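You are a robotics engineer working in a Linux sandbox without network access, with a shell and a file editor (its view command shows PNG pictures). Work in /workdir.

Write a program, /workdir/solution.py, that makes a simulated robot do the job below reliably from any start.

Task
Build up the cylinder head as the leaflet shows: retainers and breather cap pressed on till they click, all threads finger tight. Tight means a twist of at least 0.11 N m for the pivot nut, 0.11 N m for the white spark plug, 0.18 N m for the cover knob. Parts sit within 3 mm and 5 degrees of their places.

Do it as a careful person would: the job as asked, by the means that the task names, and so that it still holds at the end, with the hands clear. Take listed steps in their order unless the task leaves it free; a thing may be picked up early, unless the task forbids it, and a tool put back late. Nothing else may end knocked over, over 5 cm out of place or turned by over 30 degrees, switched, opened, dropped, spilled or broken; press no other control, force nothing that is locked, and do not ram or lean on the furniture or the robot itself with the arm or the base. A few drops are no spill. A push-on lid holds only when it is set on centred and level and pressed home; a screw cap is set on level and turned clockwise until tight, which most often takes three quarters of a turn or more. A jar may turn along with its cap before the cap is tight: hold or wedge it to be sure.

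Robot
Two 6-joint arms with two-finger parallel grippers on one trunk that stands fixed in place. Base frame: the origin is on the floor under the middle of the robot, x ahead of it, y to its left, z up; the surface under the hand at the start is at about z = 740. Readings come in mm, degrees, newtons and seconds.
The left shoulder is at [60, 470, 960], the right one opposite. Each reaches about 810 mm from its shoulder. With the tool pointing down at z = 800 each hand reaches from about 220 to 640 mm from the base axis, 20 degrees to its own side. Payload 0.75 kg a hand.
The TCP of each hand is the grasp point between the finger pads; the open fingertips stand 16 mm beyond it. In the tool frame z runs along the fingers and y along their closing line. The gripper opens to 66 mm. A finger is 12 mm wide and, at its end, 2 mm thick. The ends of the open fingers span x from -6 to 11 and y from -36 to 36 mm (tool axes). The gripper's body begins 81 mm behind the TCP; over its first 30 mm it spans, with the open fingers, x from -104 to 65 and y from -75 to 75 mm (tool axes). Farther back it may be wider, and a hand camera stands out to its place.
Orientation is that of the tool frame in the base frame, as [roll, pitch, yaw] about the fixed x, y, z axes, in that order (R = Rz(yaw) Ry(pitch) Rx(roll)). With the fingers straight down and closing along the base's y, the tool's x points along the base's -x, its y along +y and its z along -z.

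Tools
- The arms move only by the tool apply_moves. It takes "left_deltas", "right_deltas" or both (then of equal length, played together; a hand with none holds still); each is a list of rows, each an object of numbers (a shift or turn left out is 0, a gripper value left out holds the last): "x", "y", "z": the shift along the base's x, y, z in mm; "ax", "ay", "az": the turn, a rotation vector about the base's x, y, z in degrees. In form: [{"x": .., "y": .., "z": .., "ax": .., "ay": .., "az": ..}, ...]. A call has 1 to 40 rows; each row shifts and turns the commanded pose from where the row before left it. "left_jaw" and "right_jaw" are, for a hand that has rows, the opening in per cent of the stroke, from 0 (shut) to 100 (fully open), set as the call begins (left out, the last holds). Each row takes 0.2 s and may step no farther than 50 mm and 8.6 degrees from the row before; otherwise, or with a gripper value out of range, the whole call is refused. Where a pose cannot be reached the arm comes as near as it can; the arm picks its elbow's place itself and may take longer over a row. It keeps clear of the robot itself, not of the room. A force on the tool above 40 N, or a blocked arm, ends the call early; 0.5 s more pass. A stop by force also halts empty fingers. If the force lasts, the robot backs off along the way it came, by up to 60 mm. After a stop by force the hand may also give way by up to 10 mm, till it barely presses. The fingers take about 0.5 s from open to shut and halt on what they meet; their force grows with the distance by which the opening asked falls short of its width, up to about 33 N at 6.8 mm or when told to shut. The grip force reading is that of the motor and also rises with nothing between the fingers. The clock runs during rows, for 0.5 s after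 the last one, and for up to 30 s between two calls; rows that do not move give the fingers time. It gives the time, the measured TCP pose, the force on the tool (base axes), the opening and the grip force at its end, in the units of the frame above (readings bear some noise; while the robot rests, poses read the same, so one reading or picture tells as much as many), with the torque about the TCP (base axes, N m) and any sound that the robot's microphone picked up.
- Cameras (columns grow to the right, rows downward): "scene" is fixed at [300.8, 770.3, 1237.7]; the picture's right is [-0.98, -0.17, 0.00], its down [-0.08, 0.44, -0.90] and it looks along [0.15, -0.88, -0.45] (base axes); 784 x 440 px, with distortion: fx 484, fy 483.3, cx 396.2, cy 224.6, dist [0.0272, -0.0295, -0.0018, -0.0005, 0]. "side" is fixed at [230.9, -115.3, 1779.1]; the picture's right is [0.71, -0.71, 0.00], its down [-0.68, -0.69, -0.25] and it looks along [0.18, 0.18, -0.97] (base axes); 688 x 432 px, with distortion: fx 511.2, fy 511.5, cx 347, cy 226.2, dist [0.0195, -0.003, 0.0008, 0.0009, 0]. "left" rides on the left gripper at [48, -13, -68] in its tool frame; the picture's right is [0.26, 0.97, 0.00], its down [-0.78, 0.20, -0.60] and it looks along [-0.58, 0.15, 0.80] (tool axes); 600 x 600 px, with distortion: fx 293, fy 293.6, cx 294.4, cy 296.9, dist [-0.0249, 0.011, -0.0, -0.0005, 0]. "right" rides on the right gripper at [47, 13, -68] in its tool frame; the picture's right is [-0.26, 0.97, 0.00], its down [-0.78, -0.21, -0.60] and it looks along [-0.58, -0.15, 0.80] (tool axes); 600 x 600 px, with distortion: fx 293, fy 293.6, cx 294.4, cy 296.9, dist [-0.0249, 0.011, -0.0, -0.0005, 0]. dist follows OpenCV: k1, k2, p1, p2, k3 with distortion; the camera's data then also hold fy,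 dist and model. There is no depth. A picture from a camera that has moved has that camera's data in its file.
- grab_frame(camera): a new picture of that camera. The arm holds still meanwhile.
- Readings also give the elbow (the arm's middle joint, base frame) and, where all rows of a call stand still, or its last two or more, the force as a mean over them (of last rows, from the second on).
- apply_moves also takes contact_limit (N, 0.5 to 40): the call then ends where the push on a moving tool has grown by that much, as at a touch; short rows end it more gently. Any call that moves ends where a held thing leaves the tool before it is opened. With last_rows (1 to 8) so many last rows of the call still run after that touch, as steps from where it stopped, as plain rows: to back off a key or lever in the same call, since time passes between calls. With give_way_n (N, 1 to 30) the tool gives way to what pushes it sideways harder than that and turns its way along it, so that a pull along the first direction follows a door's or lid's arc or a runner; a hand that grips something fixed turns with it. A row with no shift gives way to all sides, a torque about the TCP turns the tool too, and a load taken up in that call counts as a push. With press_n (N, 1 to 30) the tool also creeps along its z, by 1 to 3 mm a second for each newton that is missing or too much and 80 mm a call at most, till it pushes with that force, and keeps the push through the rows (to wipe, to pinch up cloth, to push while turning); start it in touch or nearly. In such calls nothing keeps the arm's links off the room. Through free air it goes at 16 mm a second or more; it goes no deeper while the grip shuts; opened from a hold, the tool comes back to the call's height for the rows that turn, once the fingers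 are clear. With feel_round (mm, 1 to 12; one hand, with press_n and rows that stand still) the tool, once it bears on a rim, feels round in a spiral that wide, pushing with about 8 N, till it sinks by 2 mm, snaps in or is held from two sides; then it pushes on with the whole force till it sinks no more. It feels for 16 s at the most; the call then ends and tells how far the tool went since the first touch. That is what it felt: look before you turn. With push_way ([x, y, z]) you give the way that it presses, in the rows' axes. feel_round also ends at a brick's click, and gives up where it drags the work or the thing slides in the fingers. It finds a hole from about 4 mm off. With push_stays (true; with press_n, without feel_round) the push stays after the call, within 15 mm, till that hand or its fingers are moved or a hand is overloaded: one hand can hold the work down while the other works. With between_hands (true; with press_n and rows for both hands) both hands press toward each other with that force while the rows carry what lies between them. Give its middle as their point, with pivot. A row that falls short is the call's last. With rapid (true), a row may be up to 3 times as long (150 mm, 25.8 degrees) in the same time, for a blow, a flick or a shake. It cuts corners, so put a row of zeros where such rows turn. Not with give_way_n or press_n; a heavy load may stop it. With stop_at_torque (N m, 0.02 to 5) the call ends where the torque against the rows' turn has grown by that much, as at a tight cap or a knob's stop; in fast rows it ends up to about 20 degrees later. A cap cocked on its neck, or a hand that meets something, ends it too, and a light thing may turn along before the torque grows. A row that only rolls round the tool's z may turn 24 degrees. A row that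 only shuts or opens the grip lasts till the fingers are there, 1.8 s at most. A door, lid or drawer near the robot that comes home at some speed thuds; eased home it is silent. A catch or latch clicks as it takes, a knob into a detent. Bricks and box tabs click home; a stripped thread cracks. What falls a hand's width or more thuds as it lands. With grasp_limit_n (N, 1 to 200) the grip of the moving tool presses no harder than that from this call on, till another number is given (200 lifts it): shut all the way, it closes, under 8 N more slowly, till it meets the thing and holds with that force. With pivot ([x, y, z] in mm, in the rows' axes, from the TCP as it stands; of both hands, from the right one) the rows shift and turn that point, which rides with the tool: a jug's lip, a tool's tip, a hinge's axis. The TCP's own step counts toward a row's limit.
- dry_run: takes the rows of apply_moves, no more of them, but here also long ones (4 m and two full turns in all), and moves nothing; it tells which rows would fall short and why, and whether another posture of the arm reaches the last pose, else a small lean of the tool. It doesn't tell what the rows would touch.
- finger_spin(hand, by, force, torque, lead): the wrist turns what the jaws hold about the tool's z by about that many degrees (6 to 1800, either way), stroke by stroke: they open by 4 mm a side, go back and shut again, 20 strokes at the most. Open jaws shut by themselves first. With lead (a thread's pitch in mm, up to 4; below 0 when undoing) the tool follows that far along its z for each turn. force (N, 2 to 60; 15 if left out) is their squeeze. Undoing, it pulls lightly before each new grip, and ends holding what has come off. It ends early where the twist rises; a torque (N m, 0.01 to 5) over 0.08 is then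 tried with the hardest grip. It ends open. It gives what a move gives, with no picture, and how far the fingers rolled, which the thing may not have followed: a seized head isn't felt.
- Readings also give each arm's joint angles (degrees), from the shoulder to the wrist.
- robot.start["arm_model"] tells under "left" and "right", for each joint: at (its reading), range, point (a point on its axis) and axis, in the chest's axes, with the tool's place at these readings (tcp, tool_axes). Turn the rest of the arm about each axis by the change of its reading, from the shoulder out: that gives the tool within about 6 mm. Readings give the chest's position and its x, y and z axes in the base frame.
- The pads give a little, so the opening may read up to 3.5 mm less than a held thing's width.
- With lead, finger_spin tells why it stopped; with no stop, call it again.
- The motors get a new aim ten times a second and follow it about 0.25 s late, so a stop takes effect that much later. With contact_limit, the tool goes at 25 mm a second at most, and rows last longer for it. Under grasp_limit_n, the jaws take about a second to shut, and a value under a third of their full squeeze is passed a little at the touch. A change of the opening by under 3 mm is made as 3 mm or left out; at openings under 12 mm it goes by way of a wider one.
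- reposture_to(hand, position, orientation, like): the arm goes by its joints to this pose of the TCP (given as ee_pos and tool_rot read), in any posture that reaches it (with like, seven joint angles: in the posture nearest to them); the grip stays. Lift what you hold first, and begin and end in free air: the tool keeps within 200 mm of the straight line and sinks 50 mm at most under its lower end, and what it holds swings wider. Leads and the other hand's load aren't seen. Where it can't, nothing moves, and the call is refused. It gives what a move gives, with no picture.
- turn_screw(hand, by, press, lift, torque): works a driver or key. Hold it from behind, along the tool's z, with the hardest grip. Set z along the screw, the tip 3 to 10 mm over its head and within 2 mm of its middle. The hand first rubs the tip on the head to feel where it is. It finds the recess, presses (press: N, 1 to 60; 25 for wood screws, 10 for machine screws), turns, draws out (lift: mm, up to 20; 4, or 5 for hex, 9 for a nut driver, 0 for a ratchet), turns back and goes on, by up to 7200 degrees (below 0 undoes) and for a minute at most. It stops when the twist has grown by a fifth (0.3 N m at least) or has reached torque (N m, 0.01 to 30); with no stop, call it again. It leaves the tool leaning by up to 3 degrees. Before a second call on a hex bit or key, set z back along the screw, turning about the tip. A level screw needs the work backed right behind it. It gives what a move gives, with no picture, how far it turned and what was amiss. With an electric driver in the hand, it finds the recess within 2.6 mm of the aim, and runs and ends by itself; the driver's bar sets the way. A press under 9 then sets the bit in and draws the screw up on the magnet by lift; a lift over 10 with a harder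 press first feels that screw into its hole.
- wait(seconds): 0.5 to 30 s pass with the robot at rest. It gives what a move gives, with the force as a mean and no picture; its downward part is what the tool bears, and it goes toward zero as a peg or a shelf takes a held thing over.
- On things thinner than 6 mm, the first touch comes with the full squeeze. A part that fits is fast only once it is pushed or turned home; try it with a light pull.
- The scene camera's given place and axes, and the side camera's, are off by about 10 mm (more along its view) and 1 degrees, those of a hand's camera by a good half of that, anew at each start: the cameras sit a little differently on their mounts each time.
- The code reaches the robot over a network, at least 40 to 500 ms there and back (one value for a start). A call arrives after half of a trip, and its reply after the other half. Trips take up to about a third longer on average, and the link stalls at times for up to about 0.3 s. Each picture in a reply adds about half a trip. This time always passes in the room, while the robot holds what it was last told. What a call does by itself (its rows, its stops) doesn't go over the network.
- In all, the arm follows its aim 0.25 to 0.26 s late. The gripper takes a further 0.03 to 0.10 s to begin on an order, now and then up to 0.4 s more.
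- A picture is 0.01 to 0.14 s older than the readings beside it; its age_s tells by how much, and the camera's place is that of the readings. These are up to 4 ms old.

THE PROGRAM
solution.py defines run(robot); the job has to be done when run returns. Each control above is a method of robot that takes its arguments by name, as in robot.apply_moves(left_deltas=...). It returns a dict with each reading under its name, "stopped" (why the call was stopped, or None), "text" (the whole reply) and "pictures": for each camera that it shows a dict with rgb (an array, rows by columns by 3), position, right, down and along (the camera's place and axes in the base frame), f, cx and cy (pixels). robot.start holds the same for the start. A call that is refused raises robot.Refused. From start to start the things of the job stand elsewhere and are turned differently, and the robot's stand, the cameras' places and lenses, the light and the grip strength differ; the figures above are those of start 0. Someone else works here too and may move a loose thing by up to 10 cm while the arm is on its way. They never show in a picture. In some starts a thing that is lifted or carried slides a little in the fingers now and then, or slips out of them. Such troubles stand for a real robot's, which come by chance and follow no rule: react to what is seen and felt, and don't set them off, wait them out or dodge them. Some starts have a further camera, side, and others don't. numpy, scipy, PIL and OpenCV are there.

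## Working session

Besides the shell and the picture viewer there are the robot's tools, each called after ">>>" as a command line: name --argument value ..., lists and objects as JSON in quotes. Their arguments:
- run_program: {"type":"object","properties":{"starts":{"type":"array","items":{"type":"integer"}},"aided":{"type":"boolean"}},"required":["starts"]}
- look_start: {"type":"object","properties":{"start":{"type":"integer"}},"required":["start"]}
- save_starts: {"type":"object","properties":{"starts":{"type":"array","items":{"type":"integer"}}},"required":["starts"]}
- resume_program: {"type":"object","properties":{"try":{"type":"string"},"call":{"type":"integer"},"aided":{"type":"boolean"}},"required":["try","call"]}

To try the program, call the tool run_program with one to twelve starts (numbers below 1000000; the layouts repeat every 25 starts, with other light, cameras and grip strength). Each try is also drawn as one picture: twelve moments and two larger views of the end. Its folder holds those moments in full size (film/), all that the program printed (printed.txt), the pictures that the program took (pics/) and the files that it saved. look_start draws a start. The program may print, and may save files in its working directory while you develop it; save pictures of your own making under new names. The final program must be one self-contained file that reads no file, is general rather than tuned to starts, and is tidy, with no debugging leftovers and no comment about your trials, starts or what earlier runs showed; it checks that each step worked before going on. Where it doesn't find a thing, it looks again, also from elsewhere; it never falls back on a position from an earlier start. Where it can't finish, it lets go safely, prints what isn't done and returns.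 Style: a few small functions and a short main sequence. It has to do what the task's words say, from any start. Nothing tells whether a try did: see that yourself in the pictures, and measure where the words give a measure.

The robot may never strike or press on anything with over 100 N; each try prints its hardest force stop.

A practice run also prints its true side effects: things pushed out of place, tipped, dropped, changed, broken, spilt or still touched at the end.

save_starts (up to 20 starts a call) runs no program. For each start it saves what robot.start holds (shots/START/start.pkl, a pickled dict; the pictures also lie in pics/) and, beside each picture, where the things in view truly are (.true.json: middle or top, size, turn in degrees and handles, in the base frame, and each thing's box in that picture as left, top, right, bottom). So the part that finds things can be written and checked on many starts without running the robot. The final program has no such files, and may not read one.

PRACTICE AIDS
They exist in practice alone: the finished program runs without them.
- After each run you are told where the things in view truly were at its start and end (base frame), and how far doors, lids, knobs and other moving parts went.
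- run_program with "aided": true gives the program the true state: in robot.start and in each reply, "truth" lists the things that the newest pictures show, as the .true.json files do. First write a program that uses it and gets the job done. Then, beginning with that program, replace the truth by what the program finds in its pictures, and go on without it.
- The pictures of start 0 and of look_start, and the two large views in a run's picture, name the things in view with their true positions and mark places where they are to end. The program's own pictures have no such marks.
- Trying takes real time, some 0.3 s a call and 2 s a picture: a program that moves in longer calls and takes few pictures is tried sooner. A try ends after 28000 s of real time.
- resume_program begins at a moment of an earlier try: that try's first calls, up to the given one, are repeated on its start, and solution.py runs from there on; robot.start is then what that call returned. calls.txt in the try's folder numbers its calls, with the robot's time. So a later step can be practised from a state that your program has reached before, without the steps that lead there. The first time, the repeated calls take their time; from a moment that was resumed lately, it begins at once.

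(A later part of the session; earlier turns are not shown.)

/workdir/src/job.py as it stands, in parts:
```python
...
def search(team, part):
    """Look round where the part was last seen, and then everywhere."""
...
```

```bash
cd /workdir; cat > tools/lv.py <<'E'
"""lv.py run [from to]: compact log; runs of gauge/near lines are folded"""
import sys,re
a,b=(int(sys.argv[2]),int(sys.argv[3])) if len(sys.argv)>3 else (25,10**9)
buf=[]
def flush():
    if buf:
        l=buf[-1];e=re.search(r'err (\[.*?\])',l);t=re.search(r'tilt (\d+)$',l);p=re.search(r'(miss )?\[.*?\]',l)
        print(f"{buf[0].split()[0]}-{l.split()[0]} {l.split()[1]} x{len(buf)}{' SLID'*sum('SLID' in x for x in buf)} {l.split()[2]} {p.group(0)} err {e.group(1) if e else ''} tt {t.group(1) if t else ''}");buf.clear()
for l in open(f'/workdir/runs/{sys.argv[1]}/log.txt'):
    l=l.rstrip();w=l.split()
    if not w or not w[0].isdigit(): print(l[:200]);continue
    if not a<=int(w[0])<=b: continue
    if w[1] in('gauge','near'):
        if buf and buf[-1].split()[1]!=w[1]: flush()
        buf.append(l)
    else: flush();print(re.sub(r'\s+',' ',l)[:170])
flush()
E
for s in 26; do grep -n "==" runs/023_start$s/log.txt | tail -9; done; awk '/== retainer/{f=1} f' runs/023_start26/log.txt | cut -c1-190
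```

```text
467:809 == spring#0 placed=False t=779 real=1974 cpu=136
544:943 == spring#0 placed=False t=903 real=2265 cpu=152
617:1069 == spring#0 placed=False t=1012 real=2528 cpu=165
683:1180 == retainer#2 placed=False t=1106 real=2772 cpu=177
696:1205 == retainer#2 placed=True t=1133 real=2812 cpu=181
698:1213 == rod#4 placed=False t=1140 real=2825 cpu=182
722:1258 == arm#6 placed=False t=1183 real=2897 cpu=187
739:1289 == nut#8 placed=False t=1220 real=2959 cpu=195
762:1321 == nut#8 placed=True t=1268 real=3049 cpu=207
1180 == retainer#2 placed=False t=1106 real=2772 cpu=177
1180  plan retainer right cost 7 lean 9 w 20 gap 32 final True tilt 9
1182  confirm [-107.1  -29.1   -0. ] tilt 0.0 yaw 58 0.48 |true [-108.  -29.    4.] err [ 0.9 -0.1 -0.7] yaw 11 tilt 0
1184   near 0.80 miss [-1.3  1.6 -0.4] |true [-108.  -29.    4.] err [ 0.5 -0.2 -0.3] yaw 11 tilt 0
1186   near 0.90 miss [-2.6  3.3  0.2] |true [-108.  -29.    4.] err [ 0.4  0.6 -0.2] yaw 11 tilt 0
1188   near 0.82 miss [-1.7  0.4 -0.2] |true [-108.  -29.    4.] err [ 0.4  0.4 -0.1] yaw 11 tilt 0
1190   near 0.87 miss [0.3 0.9 0.3] |true [-108.  -29.    4.] err [ 0.3  1.2 -0.1] yaw 11 tilt 0
1193   gauge 0.82  [-106.2  -28.3   40.7] tilt 2.3 yaw 9 dhold [ 0.  0. -0.] [0. 0. 0.] gap 20.0 |true [-108.  -28.   45.] err [ 1.7 -0.3 -1. ] yaw 12 tilt 0
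1195   gauge 0.82  [ -5.2  20.3 148.4] tilt 0.8 yaw 0 dhold [ 0.  -0.1 -0.2] [-0.1  0.  -0. ] gap 20.0 |true [ -6.  20. 153.] err [ 0.7  0.2 -1.2] yaw 4 tilt 3
1197   gauge 0.89  [ -3.7  19.8 133.5] tilt 0.4 yaw -0 dhold [-0.  -0.  -0.1] [-0.1 -0.   0. ] gap 20.0 |true [ -4.  20. 138.] err [ 0.3 -0.2 -1.2] yaw 3 tilt 2
1199   gauge 0.88  [ -4.3  20.  130.6] tilt 0.5 yaw 0 dhold [ 0.1 -0.  -0.1] [-0.1 -0.4 -0. ] gap 20.0 |true [ -5.  20. 135.] err [ 0.7  0.  -1. ] yaw 4 tilt 3
1201   gauge 0.81  [ -4.3  19.8 119.7] tilt 1.6 yaw 0 dhold [ 0.1 -0.1  0.6] [ 0.1  0.9 -0.1] gap 19.7 |true [ -4.  20. 123.] err [-0.3 -0.1  0.1] yaw 6 tilt 0
1205  inspect 0.89 True [ -4.3  20.  119.6] tilt 0.3 yaw -0 |true [ -4.  20. 123.] err [-0.3 -0.  -0.1] yaw 6 tilt 0
1205 == retainer#2 placed=True t=1133 real=2812 cpu=181
1211   press [ -0.3  20.5 132.6] roll 39.8 F [-2.6, -3.3, 14.8] T [-0.03, -0.11, 0.1] gap 12.8  snap 12
1213 == rod#4 placed=False t=1140 real=2825 cpu=182
1213  plan rod right cost 9 lean 27 w 6.5 gap 18.5 final True tilt 27
1215  confirm [ 80.8 150.5  -0.8] tilt 0.4 yaw 1 0.00 |true [ 79. 149.  47.] err [ 1.5  1.5 -0.8] yaw 0 tilt 0
1217   near 0.87 miss [-1.6  2.  -0.9] |true [ 79. 149.  47.] err [ 2.5  2.3 -1.3] yaw 0 tilt 0
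1219   near 0.98 miss [0.9 1.2 1. ] |true [ 79. 149.  47.] err [ 3.8  3.3 -1.5] yaw 0 tilt 0
1222   gauge 0.88  [ 82.9 152.   57.9] tilt 1.0 yaw 45 dhold [0. 0. 0.] [0. 0. 0.] gap 5.8 |true [ 81. 150. 106.] err [ 1.8  1.2 -1.1] yaw 1 tilt 2
1224   gauge 0.94  [ 42.   18.8 112.3] tilt 0.7 yaw 120 dhold [-0.2 -0.4  0.3] [-0.2  0.2  0.1] gap 5.8 |true [ 41.  18. 159.] err [0.7 1.3 0.3] yaw 76 tilt 1
1226   gauge 0.91  [42.3 18.6 98.4] tilt 1.1 yaw 120 dhold [-0.5 -0.3 -0.2] [-0.2  0.2  0.1] gap 5.8 |true [ 42.  19. 146.] err [ 0.6  0.4 -0.6] yaw 76 tilt 1
1228   gauge 0.93  [ 45.1  19.8 102.1] tilt 1.0 yaw 120 dhold [-0.7 -0.3  0.3] [-0.2  0.5  0.1] gap 5.8 |true [ 44.  20. 149.] err [0.9 0.7 0.1] yaw 76 tilt 1
1230   gauge 0.89  [42.5 19.1 97.1] tilt 1.5 yaw 120 dhold [-0.4 -0.3 -0.1] [-0.2  0.1  0.1] gap 5.8 |true [ 43.  19. 145.] err [ 0.2  1.  -0.9] yaw 76 tilt 1
1232   gauge 0.91  [43.4 19.6 98.6] tilt 1.2 yaw 121 dhold [-0.6 -0.3 -0.2] [-0.2  0.3  0.1] gap 5.8 |true [ 43.  20. 146.] err [ 0.8  0.4 -0.4] yaw 77 tilt 1
1234   gauge 0.92  [44.5 19.9 99.3] tilt 1.3 yaw 120 dhold [-0.9 -0.3  0.4] [-0.2  0.6  0.1] gap 5.8 |true [ 44.  20. 147.] err [ 0.7  1.  -0.7] yaw 76 tilt 1
1236   gauge 0.95  [ 43.6  20.  103.6] tilt 1.3 yaw 121 dhold [-0.8 -0.3  0.3] [-0.2  0.6  0.1] gap 5.8 |true [ 44.  20. 151.] err [-0.2  1.  -0.4] yaw 77 tilt 1
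1238   gauge 0.92  [44.9 22.9 95. ] tilt 0.4 yaw 120 dhold [ 1.  -0.  -0.1] [ 0.  -0.8 -0. ] gap 5.8 |true [ 45.  21. 143.] err [ 0.2  1.6 -1. ] yaw 76 tilt 0
1238   caught [ 45.   21.8 178.7] roll -97.1 F [12.6, 4.8, 6.4] T [-0.29, 0.17, -0.03] gap 5.8  
1240   gauge 0.94  [ 50.9  23.1 105.5] tilt 1.4 yaw 121 dhold [0. 0. 0.] [0. 0. 0.] gap 5.8 |true [ 50.  23. 153.] err [-0.2  0.4 -0.5] yaw 77 tilt 1
1242   gauge 0.94  [43.7 19.6 95.5] tilt 1.9 yaw 120 dhold [ 0.1  0.  -0.5] [-0.  -0.2 -0. ] gap 5.8 |true [ 44.  20. 143.] err [ 0.7  0.9 -0.6] yaw 76 tilt 2
1244   gauge 0.93  [44.4 20.5 95.7] tilt 0.9 yaw 120 dhold [-0.   0.   0.1] [0.  0.1 0. ] gap 5.8 |true [ 44.  20. 143.] err [-0.   1.1 -0.3] yaw 76 tilt 0
1246   gauge 0.91  [43.1 19.5 99.1] tilt 1.2 yaw 120 dhold [-0.4  0.  -0. ] [0.  0.4 0. ] gap 5.8 |true [ 43.  20. 146.] err [-0.   0.6  0.1] yaw 76 tilt 1
1248   gauge 0.93  [ 44.9  21.5 102.6] tilt 0.9 yaw 121 dhold [-0.1 -0.1 -0.1] [-0.1  0.2  0.1] gap 5.8 |true [ 44.  21. 150.] err [ 0.3  1.  -0.4] yaw 77 tilt 1
1250   gauge 0.92  [42.3 19.1 99.7] tilt 1.4 yaw 120 dhold [-0.4 -0.1 -0. ] [-0.1  0.3  0.1] gap 5.8 |true [ 42.  20. 147.] err [ 0.4  0.3 -0.3] yaw 76 tilt 1
1252   gauge 0.95  [42.4 20.5 86.6] tilt 1.5 yaw 120 dhold [ 0.8 -0.  -0.4] [-0.  -0.6  0. ] gap 5.8 |true [ 43.  20. 134.] err [ 0.4  1.3 -0.4] yaw 76 tilt 2
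1254   gauge 0.96  [42.5 18.  37. ] tilt 2.2 yaw 121 dhold [ 0.1  0.  -0.3] [ 0.  -0.2 -0. ] gap 5.8 |true [42. 20. 85.] err [ 0.8 -0.3 -1. ] yaw 78 tilt 1
1258  inspect 0.87 True [42.1 20.1 37.4] tilt 0.1 yaw 120 |true [41. 20. 85.] err [ 1.1  0.  -0.6] yaw 78 tilt 0
1258 == arm#6 placed=False t=1183 real=2897 cpu=187
1258  plan arm right cost 12 lean 27 w 16.4 gap 28.4 final True tilt 27
1260  confirm [ 27.  231.8   0.5] tilt 0.0 yaw 71 0.46 |true [ 26. 233.   7.] err [1.7 0.7 0.2] yaw 70 tilt 0
1260  plan arm right cost 21 lean 36 w 11.4 gap 23.4 final True tilt 36
1262  confirm [ 26.8 231.8   0.4] tilt 0.0 yaw 71 0.51 |true [ 26. 233.   7.] err [1.5 0.7 0.1] yaw 70 tilt 0
1264   near 0.83 miss [-0.3 -0.4 -3.3] |true [ 26. 233.   7.] err [ 1.7  0.9 -0. ] yaw 70 tilt 0
1266   near 0.78 miss [-1.5  0.8  0.2] |true [ 26. 233.   7.] err [1.4 0.5 0.1] yaw 70 tilt 0
1268   near 0.80 miss [ 0.2 -0.4 -0.1] |true [ 26. 233.   7.] err [1.2 0.2 0.2] yaw 70 tilt 0
1271   gauge 0.93  [ 25.1 232.1  37.2] tilt 0.5 yaw 71 dhold [-0.  0.  0.] [0. 0. 0.] gap 11.3 |true [ 25. 234.  45.] err [ 0.8 -0.  -1.2] yaw 71 tilt 0
1273   gauge 0.78  [ 17.7  18.  165.7] tilt 0.5 yaw 0 dhold [ 0.1 -0.1 -0.3] [ 0.1  0.1 -0.2] gap 11.3 |true [ 20.  18. 172.] err [-0.3 -0.   0.3] yaw 0 tilt 0
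1275   gauge 0.72  [ 16.3  20.5 148.3] tilt 1.2 yaw 0 dhold [ 0.1  0.  -0.3] [ 0.1  0.2 -0.1] gap 11.3 |true [ 19.  20. 155.] err [-0.5  0.4 -0.1] yaw 0 tilt 1
1277   gauge 0.76  [ 16.9  20.6 149.2] tilt 1.1 yaw 0 dhold [ 0.1  0.  -0.3] [ 0.1  0.1 -0. ] gap 11.3 |true [ 19.  20. 156.] err [ 0.   0.6 -0.2] yaw 0 tilt 1
1279   gauge 0.79  [ 18.3  21.3 151.3] tilt 1.0 yaw -0 dhold [-0.  -0.1 -0.3] [ 0.2  0.1 -0.3] gap 11.3 |true [ 21.  21. 158.] err [-0.6  0.2 -0.1] yaw 0 tilt 1
1281   gauge 0.76  [ 17.4  20.5 150.8] tilt 0.9 yaw 1 dhold [ 0.1  0.  -0.3] [0.  0.1 0.1] gap 11.3 |true [ 20.  20. 157.] err [-0.5  0.5  0.4] yaw 0 tilt 1
1283   gauge 0.81  [ 17.9  20.2 141.3] tilt 1.3 yaw 0 dhold [-0.2 -0.1 -0.3] [ 0.1  0.1 -0.2] gap 11.3 |true [ 20.  20. 148.] err [ 0.1  0.3 -0.1] yaw 0 tilt 2
1285   gauge 0.82  [ 16.9  19.7 128.9] tilt 0.5 yaw -0 dhold [-0.2 -0.   0.5] [ 0.1 -2.1 -0. ] gap 11.3 |true [ 19.  20. 135.] err [-0.1 -0.3  0.5] yaw 0 tilt 0
1289  inspect 0.79 True [ 17.5  20.  129. ] tilt 0.7 yaw 0 |true [ 20.  20. 135.] err [-0.5 -0.1  0.7] yaw 0 tilt 0
1289 == nut#8 placed=False t=1220 real=2959 cpu=195
1289  plan nut left cost 60 lean -144 w 13.5 gap 25.5 final False tilt 36
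1292  confirm [-38.9 326.1   0.3] tilt 0.0 yaw -14 0.51 |true [-40. 324.   7.] err [ 1.1  2.1 -0.4] yaw 17 tilt 0
1292  plan nut left cost 17 lean 45 w 13.5 gap 25.5 final True tilt 45
1294  confirm [-39.2 325.9  -0.1] tilt 0.0 yaw 167 0.53 |true [-40. 324.   7.] err [ 0.9  1.9 -0.8] yaw 17 tilt 0
1296   near 0.80 miss [ 1.  -1.5  3.5] |true [-40. 324.   7.] err [ 0.6  1.3 -0.6] yaw 17 tilt 0
1298   weak look left 0.5225225225225225
1298   near 0.89 miss [-0.1 -2.2 -0.1] |true [-40. 324.   7.] err [ 0.5  0.3 -0.5] yaw 17 tilt 0
1300   weak look left 0.5070821529745042
1300   near 0.92 miss [-3.  -0.1  0. ] |true [-40. 324.   7.] err [ 0.4  0.3 -0.1] yaw 17 tilt 0
1302   weak look left 0.5628571428571428
1302   near 0.91 miss [-0.3  1.   0.4] |true [-40. 324.   7.] err [ 0.9  0.8 -0.1] yaw 17 tilt 0
1305   gauge 0.90  [-38.3 325.7  36.6] tilt 2.6 yaw -134 dhold [0. 0. 0.] [0. 0. 0.] gap 15.1 |true [-39. 324.  43.] err [ 1.   1.8 -0.1] yaw 19 tilt 2
1307   gauge 0.79 SLID [ 13.1  21.7 165.8] tilt 16.2 yaw -61 dhold [0. 0. 0.] [0. 0. 0.] gap 13.3 |true [ 14.  20. 172.] err [ 0.1  0.2 -0.1] yaw 91 tilt 19
1309   weak look left 0.6333333333333333
1309   gauge 0.76  [ 18.7  22.1 147.3] tilt 1.4 yaw -60 dhold [ 0.3  0.  -0.2] [ 0.2  0.4 -0.1] gap 13.3 |true [ 19.  22. 155.] err [-0.2 -0.  -1.4] yaw 90 tilt 3
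1311   weak look left 0.6029850746268657
1311   gauge 0.75  [ 18.   21.5 148.3] tilt 1.5 yaw -60 dhold [ 0.2  0.1 -0.3] [ 0.3  0.6 -0.1] gap 13.3 |true [ 19.  21. 156.] err [-0.8  0.4 -1.4] yaw 89 tilt 3
1313   weak look left 0.6591549295774648
1313   gauge 0.78  [ 17.9  18.9 151.8] tilt 0.8 yaw -61 dhold [ 0.2  0.  -0.2] [ 0.2  0.5 -0.1] gap 13.3 |true [ 18.  19. 159.] err [-0.  -0.1 -0.9] yaw 89 tilt 2
1315   gauge 0.76  [ 17.8  20.5 150.2] tilt 1.4 yaw -60 dhold [ 0.2  0.1 -0.2] [ 0.3  0.9 -0.1] gap 13.3 |true [ 18.  20. 158.] err [-0.   0.4 -1.5] yaw 89 tilt 3
1317   gauge 0.82  [ 17.1  21.2 145.6] tilt 1.5 yaw -61 dhold [ 0.1 -0.  -0.2] [-0.  -0.9  0. ] gap 13.3 |true [ 18.  20. 153.] err [-0.8  1.3 -1.1] yaw 88 tilt 0
1321  inspect 0.85 True [ 18.3  20.2 145.2] tilt 1.4 yaw -62 |true [ 18.  20. 153.] err [ 0.2  0.3 -1.5] yaw 88 tilt 0
1321 == nut#8 placed=True t=1268 real=3049 cpu=207
1321  stroke right 240 lean 0 [  39.3   39.6   57.1    1.7   83.2 -115. ] [ 38.6  39.3  57.6   1.7  83.  124.4]
1330   twist [ 17.3  19.4 153.4] roll 124.0 F [2.7, 1.4, -0.5] T [0.02, -0.15, 0.13] gap 15.1   None
1333   twist [ 17.1  19.5 148.7] roll 124.1 F [13.1, 10.9, -0.2] T [0.02, 0.16, 0.07] gap 15.4   None
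1336   twist [ 17.1  18.4 149.4] roll 124.2 F [7.3, 4.8, 0.0] T [0.12, -0.02, 0.12] gap 15.7   None
1339   twist [ 17.2  18.1 149.7] roll 124.0 F [11.4, 7.9, 2.1] T [0.0, 0.16, 0.08] gap 15.4   None
1342   twist [ 16.9  19.9 149.1] roll 124.1 F [11.8, 10.1, 1.0] T [-0.05, 0.16, 0.08] gap 15.4   None
1345   twist [ 17.2  18.9 148. ] roll 123.8 F [11.7, 8.4, 0.5] T [-0.07, 0.13, 0.08] gap 15.7   None
1348   twist [ 17.1  18.2 147.2] roll 123.9 F [12.1, 8.2, 0.3] T [-0.03, 0.15, 0.11] gap 15.4   None
1351   twist [ 17.1  19.3 147.5] roll 124.1 F [11.3, 7.2, -0.1] T [0.05, 0.06, 0.1] gap 15.1   None
1354   twist [ 17.1  19.8 145.9] roll 124.0 F [9.5, 6.5, 0.0] T [0.1, -0.09, 0.12] gap 15.7   None
1358   twist [ 17.   20.  146.7] roll -58.2 F [-5.3, -4.7, 0.2] T [0.11, 0.0, 0.01] gap 13.6   4
1362   twist [ 16.6  20.7 148.5] roll -59.9 F [-6.9, -5.5, -0.9] T [0.1, -0.18, 0.15] gap 13.3   4
1364   snug [ 14.5  27.5 147.3] roll -70.7 F [-8.7, -4.6, 0.0] T [0.04, 0.06, 0.18] gap 12.5   |true [ 18.  20. 145.] err [ 0.   0.  -0.1] yaw 68 tilt 0
1367  tight [ 18.1  19.8 138.7] tilt 0.2 yaw -83 0.94 True |true [ 18.  20. 145.] err [ 0.  -0.2 -0. ] yaw 67 tilt 0
1368 END t=1403 real=3275 not done: ['spring', 'spring', 'retainer', 'rod', 'arm', 'nut', 'plug', 'gasket', 'cover', 'knob', 'cap']
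```

```bash
cd /workdir; python3 tools/lv.py 023_start34 | grep -v "caught\|gauge x" | head -150
```

```text
26 confirm [-147.9 132.1 22. ] tilt 180.0 yaw -99 0.50 |true [-147. 131. 11.] err [-0.9 1.1 0.5] yaw 88 tilt 0
28-36 near x5 0.92 miss [-0.4  0.1  1. ] err [-1.4 -0.1  1.5] tt 0
149 !! SETBACK spring the valve spring does not go in F [-7.8, -8.5, -0.3] T [0.0, -0.08, -0.13] gap 17.9
163 aside [-159.9 -15. 5.1] tilt 0.3 yaw 30 0.50 |true [-158. -15. 13.] err [-1.9 0.1 2.6] yaw 49 tilt 9
164 == spring#0 placed=False t=217 real=527 cpu=59
164 plan spring right cost 6 lean 9 w 19 gap 31 final True tilt 9
166 confirm [-158.6 -14.8 0.7] tilt 0.0 yaw 127 0.52 |true [-160. -16. 11.] err [1.4 1.2 0.2] yaw 50 tilt 0
168-172 near x3 1.00 miss [ 0.7  0.7 -1.1] err [0.4 0.7 0.9] tt 0
295 !! SETBACK spring the valve spring does not go in F [12.8, 15.0, 0.3] T [0.11, -0.02, -0.09] gap 17.9
307 aside [ 51.2 -285. 7.4] tilt 1.6 yaw 0 0.52 |true [ 52. -285. 13.] err [-0.6 -0.1 4.9] yaw 18 tilt 9
308 == spring#0 placed=False t=363 real=904 cpu=80
308 plan spring right cost 7 lean 9 w 19 gap 31 final True tilt 7
310 confirm [ 52.3 -285.9 21.3] tilt 180.0 yaw 38 0.51 |true [ 51. -285. 11.] err [ 1.3 -0.9 -0.2] yaw 18 tilt 0
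312-314 near x2 1.00 miss [-0.4 -0.2 -0.8] err [ 0.7 -0.8  0.6] tt 0
391 !! SETBACK spring a pose is out of reach F [-11.4, -12.2, -1.7] T [0.12, 0.01, -0.12] gap 17.9
403 aside [ 61.3 -334.9 5.1] tilt 1.2 yaw -15 0.51 |true [ 62. -335. 12.] err [-0.8 -0. 3.6] yaw 3 tilt 7
404 == spring#0 placed=False t=465 real=1101 cpu=95
404 plan spring right cost 8 lean 9 w 19 gap 31 final True tilt 9
406 confirm [ 62.7 -336.1 20.3] tilt 180.0 yaw 15 0.52 |true [ 61. -334. 11.] err [ 1.7 -2.1 -1.2] yaw 3 tilt 0
408-412 near x3 1.00 miss [ 0.9  0.6 -0.4] err [ 0.9 -1.4  0.3] tt 0
427 !! SETBACK spring a pose is out of reach F [-11.3, -12.4, -2.6] T [0.15, -0.03, -0.1] gap 17.9
441 aside [ 60.9 -334.8 7.2] tilt 1.7 yaw -30 0.52 |true [ 61. -336. 13.] err [-0.4 1.1 4.7] yaw 20 tilt 11
442 == spring#0 placed=False t=511 real=1191 cpu=102
442 plan spring right cost 7 lean 9 w 19 gap 31 final True tilt 11
444 confirm [ 61.9 -336. 20.7] tilt 180.0 yaw 43 0.52 |true [ 60. -335. 11.] err [ 1.9 -1. -0.8] yaw 20 tilt 0
446-448 near x2 1.00 miss [-1.5  0.1 -1.3] err [ 1.1 -0.7  0.4] tt 0
567 !! SETBACK spring a pose is out of reach F [-7.9, -9.1, -1.8] T [0.06, -0.08, -0.13] gap 18.4
578 aside [ 49.3 -285.5 5. ] tilt 1.8 yaw 1 0.52 |true [ 52. -285. 13.] err [-2.4 -0.3 2.5] yaw 35 tilt 9
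579 == spring#0 placed=False t=645 real=1524 cpu=116
579 plan spring right cost 7 lean 9 w 19 gap 31 final True tilt 7
581 confirm [ 50.1 -285.9 0.8] tilt 0.0 yaw 140 0.49 |true [ 49. -285. 11.] err [ 1.1 -0.9 0.3] yaw 35 tilt 0
583-585 near x2 1.00 miss [ 0.6  0.3 -0.6] err [ 0.6 -1.3  0.8] tt 0
620 !! SETBACK spring a pose is out of reach F [13.7, 16.4, 0.2] T [0.08, 0.02, -0.04] gap 17.9
632 aside [ 59.3 -334.3 5.2] tilt 0.5 yaw 90 0.49 |true [ 60. -331. 12.] err [-0.7 -3.2 3.7] yaw 105 tilt 5
633 == spring#0 placed=False t=708 real=1657 cpu=123
633 plan spring right cost 8 lean 9 w 19 gap 31 final True tilt 9
635 confirm [ 61.4 -333.1 -0.4] tilt 0.0 yaw 93 0.53 |true [ 60. -332. 11.] err [ 1.4 -1.1 -0.9] yaw 105 tilt 0
637-641 near x3 1.00 miss [-1.4 -0.3  0.3] err [ 0.7 -0.6  0.1] tt 0
650 !! SETBACK spring a pose is out of reach F [6.5, 7.4, -2.0] T [-0.06, 0.1, -0.06] gap 18.1
664 aside [-149.5 -65.1 5.9] tilt 0.9 yaw 60 0.53 |true [-147. -64. 13.] err [-2.5 -1.2 3.4] yaw -169 tilt 11
665 == spring#0 placed=False t=751 real=1731 cpu=129
665 plan spring right cost 8 lean 9 w 19 gap 31 final True tilt 9
667 confirm [-147.3 -63.4 21.2] tilt 180.0 yaw 48 0.55 |true [-148. -65. 11.] err [ 0.7 1.6 -0.3] yaw -170 tilt 0
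669-673 near x3 0.99 miss [ 0.5 -0.6  0.5] err [0.3 0.6 0.1] tt 0
700 !! SETBACK spring a pose is out of reach F [18.3, 21.5, -6.0] T [0.31, -0.32, -0.05] gap 17.9
712 aside [-160.7 -13.6 5.4] tilt 1.0 yaw 0 0.55 |true [-157. -16. 12.] err [-3.8 2.3 3.9] yaw -161 tilt 4
713 == spring#0 placed=False t=807 real=1849 cpu=136
713 plan spring right cost 9 lean 9 w 19 gap 31 final True tilt 10
715 confirm [-159.4 -14.4 0.4] tilt 0.0 yaw 145 0.54 |true [-159. -16. 11.] err [-0.4 1.6 -0.1] yaw -161 tilt 0
717-719 near x2 1.00 miss [-0.4 -0.9 -1.3] err [-0.4  0.6 -0.2] tt 0
842 !! SETBACK spring the valve spring does not go in F [-6.3, -7.9, -0.7] T [-0.1, 0.0, 0.0] gap 18.2
854 aside [ 1.8 -224.7 6.3] tilt 1.5 yaw 46 0.54 |true [ 4. -222. 13.] err [-1.9 -2.6 3.8] yaw -179 tilt 10
855 == retainer#2 placed=False t=951 real=2150 cpu=152
855 plan retainer right cost 7 lean 9 w 20 gap 32 final True tilt 9
857 confirm [-109.9 11.2 7. ] tilt 180.0 yaw -3 0.46 |true [-110. 11. 4.] err [ 0.1 0.2 -0.4] yaw 102 tilt 0
859-859 near x1 0.84 miss [ 1.2 -1.3 -2.6] err [ 0.1  0.2 -0.4] tt 0
861 weak look right None
861-861 near x1 0.86 miss [ 1.8 -0.3 -1.8] err [ 0.6 -0.1 -0.5] tt 0
863 weak look right None
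863-863 near x1 0.85 miss [ 1.  -0.4 -0.2] err [ 0.3 -0.1 -0.2] tt 0
882 inspect 0.86 True [ -4.3 20. 119.1] tilt 0.7 yaw 15 |true [ -4. 20. 123.] err [-0.3 0. -0.6] yaw 110 tilt 0
882 == retainer#2 placed=True t=985 real=2218 cpu=158
890 press [ -0.3 21.3 132.2] roll 39.3 F [5.7, 4.1, 15.0] T [-0.16, 0.09, -0.05] gap 12.3 12
891 press [ -0.2 21.4 131.3] roll 39.3 F [-2.6, -3.7, 16.0] T [0.05, 0.02, -0.05] gap 12.3 snap 17
893 == rod#4 placed=False t=996 real=2240 cpu=158
893 plan rod left cost 16 lean 36 w 6.5 gap 18.5 final True tilt 36
896 confirm [ 80.8 150.5 -0.3] tilt 0.3 yaw -1 0.00 |true [ 80. 151. 47.] err [ 1. -0.7 -0.3] yaw 0 tilt 0
898-904 near x4 0.99 miss [-0.6  0.3 -0.9] err [ 2.2 -0.8 -0.3] tt 0
929 inspect 0.93 True [42.1 20.1 38.1] tilt 0.3 yaw -75 |true [42. 20. 85.] err [0.3 0.1 0.1] yaw -52 tilt 0
929 == arm#6 placed=False t=1044 real=2316 cpu=165
929 plan arm left cost 17 lean 36 w 16.4 gap 28.4 final True tilt 36
931 confirm [-62.1 153. 0.5] tilt 0.0 yaw -111 0.61 |true [-63. 151. 7.] err [0.2 0.2 0.2] yaw -111 tilt 0
933-935 near x2 0.90 miss [-1.3  0.2  0.4] err [0.7 1.3 0.6] tt 0
958 inspect 0.66 False [ 15.9 27.7 137.6] tilt 9.1 yaw -10 |true [ 20. 20. 135.] err [-2.9 6.7 9.4] yaw -32 tilt 0
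958 !! SETBACK arm the rocker arm does not sit right F [8.9, -15.8, 0.0] T [0.0, -0.02, -0.13] gap 23.2
960 == arm#6 placed=False t=1085 real=2387 cpu=170
960 plan arm right cost 11 lean 18 w 16.4 gap 28.4 final True tilt 25
963 confirm [ 17.2 22.4 131.7] tilt 9.9 yaw -32 0.61 |true [ 20. 20. 135.] err [-1.6 0.3 3.2] yaw -32 tilt 0
963 plan arm right cost 7 lean 18 w 16.4 gap 28.4 final True tilt 19
965 confirm [ 17.8 22.5 131.8] tilt 9.0 yaw -32 0.61 |true [ 20. 20. 135.] err [-0.8 0.4 3.2] yaw -32 tilt 0
967-971 near x3 0.72 miss [ 0.3  0.2 -0.6] err [-1.6  0.9  2.4] tt 0
1050 inspect 0.64 True [ 17.5 19.7 128.7] tilt 0.4 yaw 1 |true [ 20. 19. 135.] err [-0.5 0.8 0.3] yaw 0 tilt 0
1050 == nut#8 placed=False t=1176 real=2614 cpu=181
1050 plan nut left cost 11 lean 27 w 13.5 gap 25.5 final True tilt 27
1053 confirm [ 81.5 262. 0.1] tilt 0.0 yaw 130 0.63 |true [ 81. 261. 7.] err [ 0.5 1. -0.6] yaw 38 tilt 0
1055-1059 near x3 0.86 miss [-0.5 -0.9  0.2] err [ 0.4 -0.9 -1.1] tt 0
1078 inspect 0.56 False [ 10.6 22.6 154.9] tilt 3.1 yaw -62 |true [ 4. 104. 7.] err [ 6.7 -81.7 154.2] yaw -167 tilt 180
1078 !! SETBACK nut the pivot nut does not sit right F [-11.9, 12.9, -3.4] T [-0.09, -0.07, -0.06] gap 19.4
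1080 == nut#8 placed=False t=1221 real=2695 cpu=187
1080 plan nut left cost 8 lean 27 w 13.5 gap 25.5 final True tilt 24
1082 confirm [ 6. 13. 154.2] tilt 6.5 yaw -51 0.63 |true [ 4. 104. 7.] err [ 1.8 -90.4 153.5] yaw -167 tilt 180
1084-1090 near x4 0.25 miss [-0.1  0.5 -1.4] err [ -0.9 -89.6 153.5] tt 180
1090 !! SETBACK nut the pivot nut is not under the hand F [0.0, -1.2, 2.7] T [0.1, 0.1, 0.04] gap 26.0
1092 == nut#8 placed=False t=1234 real=2715 cpu=190
1092 plan nut left cost 10 lean 27 w 13.5 gap 25.5 final True tilt 33
1095 confirm [ 2.7 13.3 153.7] tilt 6.5 yaw -52 0.63 |true [ 4. 104. 7.] err [ -1.5 -90. 152.9] yaw -167 tilt 180
1097-1103 near x4 0.28 miss [-1.8 -2.6  1.7] err [ -3.7 -89.7 152.9] tt 180
1103 !! SETBACK nut the pivot nut is not under the hand F [-4.9, 7.8, -0.6] T [-0.1, -0.07, -0.06] gap 26.0
1104 == nut#8 placed=False t=1245 real=2733 cpu=192
1104 plan nut right cost 10 lean 18 w 13.5 gap 25.5 final True tilt 16
1108 confirm [ 13.3 9.5 155.7] tilt 11.0 yaw -70 0.63 |true [ 4. 104. 7.] err [ 8.2 -94.9 154.8] yaw -167 tilt 180
1108 plan nut right cost 8 lean 18 w 13.5 gap 25.5 final True tilt 21
1110 confirm [ 12.2 20.7 163.9] tilt 11.6 yaw -68 0.63 |true [ 4. 104. 7.] err [ 7.3 -84.2 163.1] yaw -167 tilt 180
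1110 plan nut right cost 7 lean 18 w 13.5 gap 25.5 final True tilt 25
1112 confirm [ 10.4 20.7 164.5] tilt 11.8 yaw -72 0.63 |true [ 4. 104. 7.] err [ 5.4 -84.2 163.7] yaw -167 tilt 180
1114-1116 near x2 0.15 miss [-0.8  3.  -1. ] err [  4.6 -81.  164.1] tt 180
1116 !! SETBACK nut the pivot nut is not under the hand F [-5.0, -4.6, 0.4] T [-0.01, -0.07, -0.1] gap 26.0
1117 == nut#8 placed=False t=1267 real=2763 cpu=195
1117 plan nut right cost 8 lean 18 w 13.5 gap 25.5 final True tilt 25
1120 confirm [ -4.2 22. 173.6] tilt 13.5 yaw 117 0.63 |true [ 4. 104. 7.] err [ -9.4 -83. 172.7] yaw -167 tilt 180
1120 plan nut right cost 10 lean 18 w 13.5 gap 25.5 final True tilt 25
1122 confirm [-10.4 20.3 177.2] tilt 13.6 yaw 117 0.63 |true [ 4. 104. 7.] err [-15.3 -84.8 176.3] yaw -167 tilt 180
1124-1124 near x1 0.18 miss [0.3 0.9 0.4] err [-14.9 -84.  176.4] tt 180
1124 !! SETBACK nut the pivot nut is not under the hand F [1.1, 2.0, 3.0] T [-0.1, 0.12, -0.06] gap 26.0
1125 == nut#8 placed=False t=1276 real=2777 cpu=197
1125 plan nut right cost 10 lean 18 w 13.5 gap 25.5 final True tilt 32
1127 confirm [ -2.4 0.3 178.3] tilt 22.8 yaw 105 0.63 |true [ 4. 104. 7.] err [ -8.5 -104.9 177.1] yaw -167 tilt 180
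1127 plan nut right cost 11 lean 18 w 13.5 gap 25.5 final True tilt 32
1129 confirm [-14. -0.3 182.8] tilt 21.0 yaw 107 0.63 |true [ 4. 104. 7.] err [ -19.7 -105.8 181.7] yaw -167 tilt 180
1131-1131 near x1 0.17 miss [ 1.5 -1.1  0.6] err [ -19.1 -106.5  181.6] tt 180
1131 !! SETBACK nut the pivot nut is not under the hand F [-3.2, -1.6, 1.6] T [0.0, -0.04, -0.05] gap 26.0
1133 == nut#8 placed=False t=1288 real=2792 cpu=199
1133 plan nut right cost 11 lean 18 w 13.5 gap 25.5 final True tilt 21
1135 confirm [-25.3 1.6 178.3] tilt 13.2 yaw 108 0.63 |true [ 4. 104. 7.] err [ -30.6 -103.1 177.4] yaw -167 tilt 180
1135 plan nut right cost 11 lean 18 w 13.5 gap 25.5 final True tilt 31
1137 confirm [-34.6 -0.6 172.1] tilt 22.6 yaw 111 0.63 |true [ 4. 104. 7.] err [ -39.8 -106.6 171. ] yaw -167 tilt 180
1137 plan nut right cost 10 lean 18 w 13.5 gap 25.5 final True tilt 17
1139 confirm [-29.6 -2.1 172.8] tilt 18.5 yaw 111 0.63 |true [ 4. 104. 7.] err [ -35.2 -107.2 171.7] yaw -167 tilt 180
1141-1141 near x1 0.19 miss [-0.2 -0.4  0.6] err [ -36.3 -106.8  171.8] tt 180
1141 !! SETBACK nut the pivot nut is not under the hand F [-6.3, -10.9, -2.1] T [0.07, 0.04, 0.13] gap 26.0
1142 == nut#8 placed=False t=1312 real=2817 cpu=204
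1142 plan nut right cost 15 lean 18 w 13.5 gap 25.5 final True tilt 28
1144 confirm [-26. 1.9 169.1] tilt 22.7 yaw -84 0.63 |true [ 4. 104. 7.] err [ -32.1 -103.2 167.9] yaw -167 tilt 180
1144 plan nut right cost 14 lean 27 w 13.5 gap 25.5 final True tilt 23
1146 !! SETBACK nut the pivot nut is not where it was F [-9.5, -8.3, -1.7] T [0.04, -0.01, -0.11] gap 65.9
1148 == nut#8 placed=False t=1327 real=2831 cpu=206
1156 search
1156 nut [ 4.5 104.3 12.6] tilt 180.0 yaw -138 0.45
1156 == nut#8 placed=False t=1347 real=2852 cpu=211
1156 plan nut left cost 75 lean 135 w 15.7 gap 27.7 final False tilt 45
1158 confirm [ 4. 104.6 12.4] tilt 180.0 yaw -26 0.28 |true [ 4. 104. 7.] err [-0. 0.6 -0.9] yaw -167 tilt 180
1158 plan nut left cost 76 lean -144 w 13.5 gap 25.5 final False tilt 36
1160 confirm [ 3.9 104.9 13. ] tilt 180.0 yaw -78 0.53 |true [ 4. 104. 7.] err [-0.1 0.9 -0.3] yaw -167 tilt 180
1162-1166 near x3 0.90 miss [ 1.4 -0.6 -0.4] err [ 0.   1.7 -0.3] tt 180
1178 aside [-54.2 258.8 13.5] tilt 99.9 yaw 141 0.53 |true [-50. 263. 9.] err [-2. 1.6 3.5] yaw -137 tilt 104
1178 == nut#8 placed=False t=1392 real=2914 cpu=220
1178 plan nut left cost 30 lean 54 w 13.5 gap 25.5 final True tilt 53
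1180 confirm [-52. 258.1 8.9] tilt 97.4 yaw 141 0.29 |true [-49. 262. 8.] err [-0.2 1.7 0. ] yaw -127 tilt 97
1180 plan nut left cost 32 lean -54 w 15.7 gap 27.7 final True tilt 43
1182 confirm [-51.5 259. 9.9] tilt 95.9 yaw 145 0.38 |true [-49. 262. 8.] err [0.1 2.7 1.2] yaw -127 tilt 97
```

```bash
cd /workdir; python3 tools/lv.py 023_start30 | head -120
```

```text
26 confirm [ 137.4 -197. -0.6] tilt 89.1 yaw 155 0.32 |true [ 153. -161. 0.] err [ 0.6 -0.5 0. ] yaw 65 tilt 90
26 plan plug right cost 24 lean 81 w 11.5 gap 23.5 final True tilt 18
28 confirm [ 137.5 -197. -0.8] tilt 89.4 yaw 155 0.28 |true [ 153. -161. 0.] err [ 0.7 -0.6 -0.4] yaw 65 tilt 90
30-30 near x1 0.68 miss [-0.9 -0.6 -2.3] err [ 0.3  0.1 -0.4] tt 90
32 weak look right None
32-32 near x1 0.67 miss [-2.3 -1.4 -4. ] err [-0.   0.1 -0.2] tt 90
34 weak look right None
34-34 near x1 0.69 miss [-0.5  0.4  0.7] err [-0.1  0.2 -0.1] tt 90
37-55 gauge x10 0.69 [-54.5  -0.1  83.8] err [-0.2 -0.2 -1.2] tt 0
59 inspect 0.64 True [-53.9 0.3 83.8] tilt 1.2 yaw -91 |true [-54. 0. 124.] err [-0.2 -0.5 -1.2] yaw -107 tilt 0
59 == plug#10 placed=True t=122 real=280 cpu=51
59 stroke right 240 lean 0 [ 42.5 26.8 87.2 3.9 65.4 -103.2] [ 41.8 26.6 87.6 3.9 65.2 136.1]
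59 !! SETBACK plug row 2 steps farther than a row can; nothing moved F [0.8, 3.5, -4.6] T [0.19, 0.0, 0.07] gap 17.0
60 == plug#10 placed=True t=126 real=286 cpu=53
60 stroke right 240 lean 0 [ 42.5 26.8 87.2 3.9 65.4 -103.2] [ 41.8 26.6 87.6 3.9 65.2 136.1]
60 !! SETBACK plug row 3 steps farther than a row can; nothing moved F [0.9, 0.9, -2.0] T [0.08, 0.0, 0.12] gap 17.0
61 == plug#10 placed=True t=129 real=290 cpu=55
61 stroke right 240 lean 0 [ 42.5 26.8 87.2 3.9 65.4 -103.2] [ 41.8 26.6 87.6 3.9 65.2 136.1]
61 !! SETBACK plug row 3 steps farther than a row can; nothing moved F [-3.4, -6.6, -1.4] T [0.18, 0.05, 0.06] gap 17.0
62 == plug#10 placed=True t=132 real=295 cpu=57
62 stroke right 180 lean 0 [ 42.3 27.6 86. 3.9 65.9 -28.4] [ 41.9 26.5 87.8 3.9 65.1 151.2]
70 twist [-54.2 -1.4 115.8] roll 151.1 F [4.7, 2.6, -2.0] T [-0.02, 0.19, 0.12] gap 22.6 None
73 twist [-53.8 -0.5 113.3] roll 150.6 F [6.7, 5.7, -0.4] T [-0.03, 0.13, 0.15] gap 22.6 None
76 twist [-53.6 -1.4 114.8] roll 150.7 F [5.9, 4.3, -0.4] T [-0.01, -0.04, 0.14] gap 22.6 None
79 twist [-53.8 -0.6 115.1] roll 150.9 F [8.1, 7.0, -0.4] T [-0.18, 0.07, 0.16] gap 22.6 None
82 twist [-53.5 -0.3 113.3] roll 150.7 F [6.1, 4.0, 0.4] T [-0.06, -0.03, 0.15] gap 22.6 None
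85 twist [-53.4 0. 110.1] roll 150.3 F [8.2, 5.8, 0.2] T [0.0, -0.15, 0.27] gap 22.6 None
89 twist [-49.8 1.1 114.1] roll 22.3 F [-0.3, -0.7, -0.6] T [-0.03, 0.16, 0.02] gap 19.9 3
93 twist [-53.5 0.4 113.7] roll -27.6 F [-5.3, -4.1, 0.1] T [0.07, -0.17, -0.05] gap 21.6 0
95 snug [-53.5 -0.7 113.6] roll 15.9 F [0.5, 0.1, 1.5] T [-0.22, 0.03, 0.03] gap 19.9 |true [-54. 0. 120.] err [-0.2 0. 0.4] yaw -123 tilt 0
98 tight [-54.9 0.3 81.9] tilt 0.8 yaw -74 0.57 True |true [-54. 0. 120.] err [-0.5 0. 0.9] yaw -123 tilt 0
98 == gasket#11 placed=False t=224 real=528 cpu=62
98 plan gasket right cost 5 lean 0 w 9 gap 21 final True tilt 0
100 confirm [ -75.7 -166.2 9.1] tilt 0.0 yaw 0 0.39 |true [ -75. -165. 10.] err [-0.7 -1.2 1.1] yaw 0 tilt 0
102-104 near x2 0.64 miss [0.2 0.1 0.9] err [-0.3 -1.6  0.4] tt 0
107-119 gauge x7 0.86 [ 19.    0.4 105.2] err [ 1.  -0.5 -1.8] tt 3
122 inspect 0.83 True [18.6 -0.2 99.3] tilt 0.4 yaw 179 |true [ 18. 0. 100.] err [ 0.7 -0.2 1.3] yaw 0 tilt 0
122 == cover#12 placed=False t=260 real=607 cpu=72
122 plan cover right cost 4 lean 0 w 35 gap 47 final True tilt 0
124 confirm [ 31.4 -319.9 -0.8] tilt 0.3 yaw -7 0.36 |true [ 31. -318. 33.] err [ 0.4 -1.7 -1.3] yaw -7 tilt 0
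126-128 near x2 0.92 miss [0.8 0.6 0.4] err [ 0.3 -1.3 -1. ] tt 0
131-139 gauge x5 0.88 [ 18.1   0.4 103. ] err [ 0.3  0.  -0.5] tt 1
143 inspect 0.92 True [ 18. 0.3 102.3] tilt 0.4 yaw 0 |true [ 18. 0. 135.] err [ 0.1 0.5 -0.2] yaw 0 tilt 0
143 == knob#13 placed=False t=289 real=679 cpu=77
143 plan knob right cost 43 lean -108 w 26.0 gap 38.0 final False tilt 35
145 confirm [ 80.7 -23.5 3.9] tilt 90.5 yaw 28 0.27 |true [115. -4. 3.] err [-0.8 -1.4 0.5] yaw -153 tilt 90
147-155 near x5 0.75 miss [-1.   1.2 -2.1] err [-3.6 -1.6  0.4] tt 90
155 !! SETBACK knob a pose is out of reach F [11.7, 3.4, 6.2] T [-0.24, 0.1, 0.01] gap 37.4
157 == knob#13 placed=False t=315 real=725 cpu=85
157 !! SETBACK knob no hand can take the cover knob F [-3.4, -0.1, 1.2] T [0.07, -0.08, -0.11] gap 37.9
158 == knob#13 placed=False t=318 real=731 cpu=87
158 !! SETBACK knob no hand can take the cover knob F [-3.2, -1.5, -0.1] T [0.09, -0.06, -0.1] gap 37.9
159 == knob#13 placed=False t=321 real=737 cpu=89
159 !! SETBACK knob no hand can take the cover knob F [-2.0, -1.4, 1.3] T [0.1, -0.06, -0.07] gap 37.9
160 == knob#13 placed=False t=324 real=744 cpu=92
160 !! SETBACK knob no hand can take the cover knob F [-1.5, 0.0, 0.8] T [0.05, -0.06, -0.06] gap 37.9
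161 == knob#13 placed=False t=328 real=751 cpu=94
161 !! SETBACK knob no hand can take the cover knob F [-1.3, -0.1, 1.5] T [0.03, -0.04, -0.03] gap 37.9
162 == knob#13 placed=False t=331 real=758 cpu=96
162 !! SETBACK knob no hand can take the cover knob F [-1.4, -1.6, 1.3] T [0.04, -0.04, -0.01] gap 37.9
163 == knob#13 placed=False t=334 real=765 cpu=98
163 !! SETBACK knob no hand can take the cover knob F [-1.2, -1.9, 0.1] T [0.01, 0.0, -0.04] gap 37.9
164 == knob#13 placed=False t=337 real=771 cpu=101
164 !! SETBACK knob no hand can take the cover knob F [-1.3, 0.9, 0.7] T [0.04, -0.05, 0.0] gap 37.9
165 == cap#14 placed=False t=340 real=776 cpu=103
165 plan cap right cost 78 lean -45 w 24.0 gap 36.0 final False tilt 19
168 confirm [ 41.1 -157.1 9.3] tilt 89.7 yaw 120 0.48 |true [ 47. -167. 10.] err [ 0.1 -0.5 -0.7] yaw 120 tilt 90
170-172 near x2 0.97 miss [0.3 1.2 0.3] err [ 0.2 -0.7 -0.4] tt 90
173 !! SETBACK cap the fingers did not close on the breather cap F [-2.3, -0.6, 6.3] T [0.09, -0.02, -0.01] gap 14.4
175 == cap#14 placed=False t=358 real=816 cpu=109
175 plan cap right cost 62 lean -63 w 24.0 gap 31.0 final False tilt 18
178 confirm [ 48.6 -147.1 9.3] tilt 90.6 yaw -81 0.43 |true [ 50. -158. 9.] err [ 0.4 -1. 0.1] yaw 99 tilt 90
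178 plan cap right cost 54 lean -144 w 24.0 gap 36.0 final False tilt 9
180 confirm [ 48.6 -147. 8.9] tilt 90.3 yaw -81 0.54 |true [ 50. -158. 9.] err [ 0.4 -0.9 -0.1] yaw 99 tilt 90
182-188 near x4 0.93 miss [ 0.3  0.6 -1.2] err [ 0.2 -1.  -0.2] tt 90
191-197 gauge x4 0.96 [  35.1 -275.7    9.2] err [ 0.1 -1.3  0.3] tt 88
199 aside [ 35.1 -275.7 9.2] tilt 89.4 yaw -150 0.54 |true [ 29. -264. 9.] err [ 0.1 -1.3 0.3] yaw -57 tilt 88
199 == cap#14 placed=False t=402 real=903 cpu=121
199 plan cap right cost 18 lean -54 w 17.5 gap 29.5 final True tilt 35
201 confirm [ 31.2 -275.4 9.8] tilt 88.1 yaw -60 0.44 |true [ 25. -265. 10.] err [ 0.3 -0. 0.2] yaw -60 tilt 90
203-205 near x2 0.91 miss [ 0.3  0.7 -0.7] err [-0.3  0.7 -0. ] tt 90
208-214 gauge x4 0.87 [ 46.2  -0.9 160.9] err [ 1.  -0.8  2.9] tt 2
214 caught [ 45.7 -1.6 176.4] roll 78.1 F [-1.1, 1.0, 9.7] T [0.31, 0.01, 0.11] gap 16.6 snap
216-228 gauge x7 0.89 [ 44.4  -1.7 163. ] err [ 1.2 -1.   3. ] tt 1
228 caught [ 43.8 -2.7 178. ] roll 81.7 F [-5.0, 0.0, 7.6] T [0.24, -0.19, -0.21] gap 16.6
230-236 gauge x4 0.97 [ 46.6  -0.9 161.6] err [ 0.5 -0.3  3.6] tt 0
236 caught [ 46.1 -2.1 176.3] roll 85.8 F [-5.5, -1.4, 7.5] T [0.3, 0.13, -0.05] gap 16.6
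238-252 gauge x8 1.00 [ 46.8  -4.8 163. ] err [ 0.7 -1.4  3. ] tt 2
252 caught [ 46.2 -6.3 177.7] roll 89.5 F [-3.0, -1.0, 6.5] T [-0.02, -0.06, -0.02] gap 16.6
254-260 gauge x4 1.00 [ 46.4  -0.1 161.9] err [ 1.4 -0.3  3.9] tt 0
260 caught [ 46. -1.2 176.5] roll 94.7 F [-0.9, 1.4, 7.7] T [0.02, 0.11, -0.1] gap 16.6
262-272 gauge x6 1.00 [ 46.4  -2.7 163.1] err [ 1.3 -0.1  3.1] tt 2
272 caught [ 45.9 -4.2 177.7] roll 95.6 F [1.7, 1.0, 8.5] T [0.02, 0.27, 0.02] gap 16.6
274-284 gauge x6 0.99 [ 46.9  -0.1 162.1] err [0.8 0.7 4.1] tt 0
284 caught [ 46.5 -1.5 176.7] roll 98.9 F [2.1, 1.7, 8.8] T [-0.12, 0.2, 0.0] gap 16.6
286-294 gauge x5 1.00 [ 46.2  -3.3 163.2] err [ 1.1 -0.5  3.2] tt 2
294 caught [ 45.9 -4.6 177.8] roll 100.4 F [-1.6, 0.3, 7.7] T [0.04, 0.16, -0.08] gap 16.6
296-304 gauge x5 1.00 [ 46.3   0.2 161.9] err [1.3 1.  3.9] tt 1
304 caught [ 46.1 -1.2 176.4] roll 101.0 F [-3.5, -0.6, 6.8] T [-0.02, 0.18, -0.1] gap 16.6
306-312 gauge x4 1.00 [ 46.   -0.5 162.8] err [1.  0.6 3.8] tt 1
312 caught [ 45.8 -1.5 177.3] roll 101.0 F [5.4, 7.4, 7.2] T [0.17, 0.06, -0.12] gap 16.6
314-314 gauge x1 1.00 [ 46.   -2.1 171.9] err [1.  1.  3.9] tt 1
314 !! SETBACK cap the breather cap does not go in F [4.7, 3.0, -3.2] T [-0.07, -0.02, 0.11] gap 16.6
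323 == cap#14 placed=False t=532 real=1221 cpu=139
323 plan cap right cost 7 lean 9 w 17.5 gap 29.5 final True tilt 9
325 !! SETBACK cap the breather cap is not where it was F [-11.6, -7.9, -4.4] T [0.13, -0.06, -0.07] gap 65.5 thud, thud, thud
328 == cap#14 placed=False t=545 real=1239 cpu=141
335 search
335 cap None 0.44
354 survey
354 spring [-46.9 164.1 0.7] tilt 0.0 yaw -81 0.45
354 spring [-160.3 99.3 0.3] tilt 0.0 yaw 78 0.43
354 retainer [-85.5 219.7 6.7] tilt 180.0 yaw -8 0.45
354 retainer [-161.2 -29.6 1. ] tilt 0.0 yaw 81 0.38
354 arm [ 48.1 183.6 -0.4] tilt 0.0 yaw -79 0.55
354 arm [-48.4 114.6 -0.7] tilt 0.0 yaw 26 0.49
354 nut [-36.9 274.2 -0.4] tilt 0.0 yaw 127 0.42
354 nut [-52. 307.4 -0.8] tilt 0.0 yaw 81 0.23
354 knob [ 88.4 -36.5 2.4] tilt 89.7 yaw -158 0.28
354 cap [261.1 213.7 -2. ] tilt 87.2 yaw 72 0.02
```

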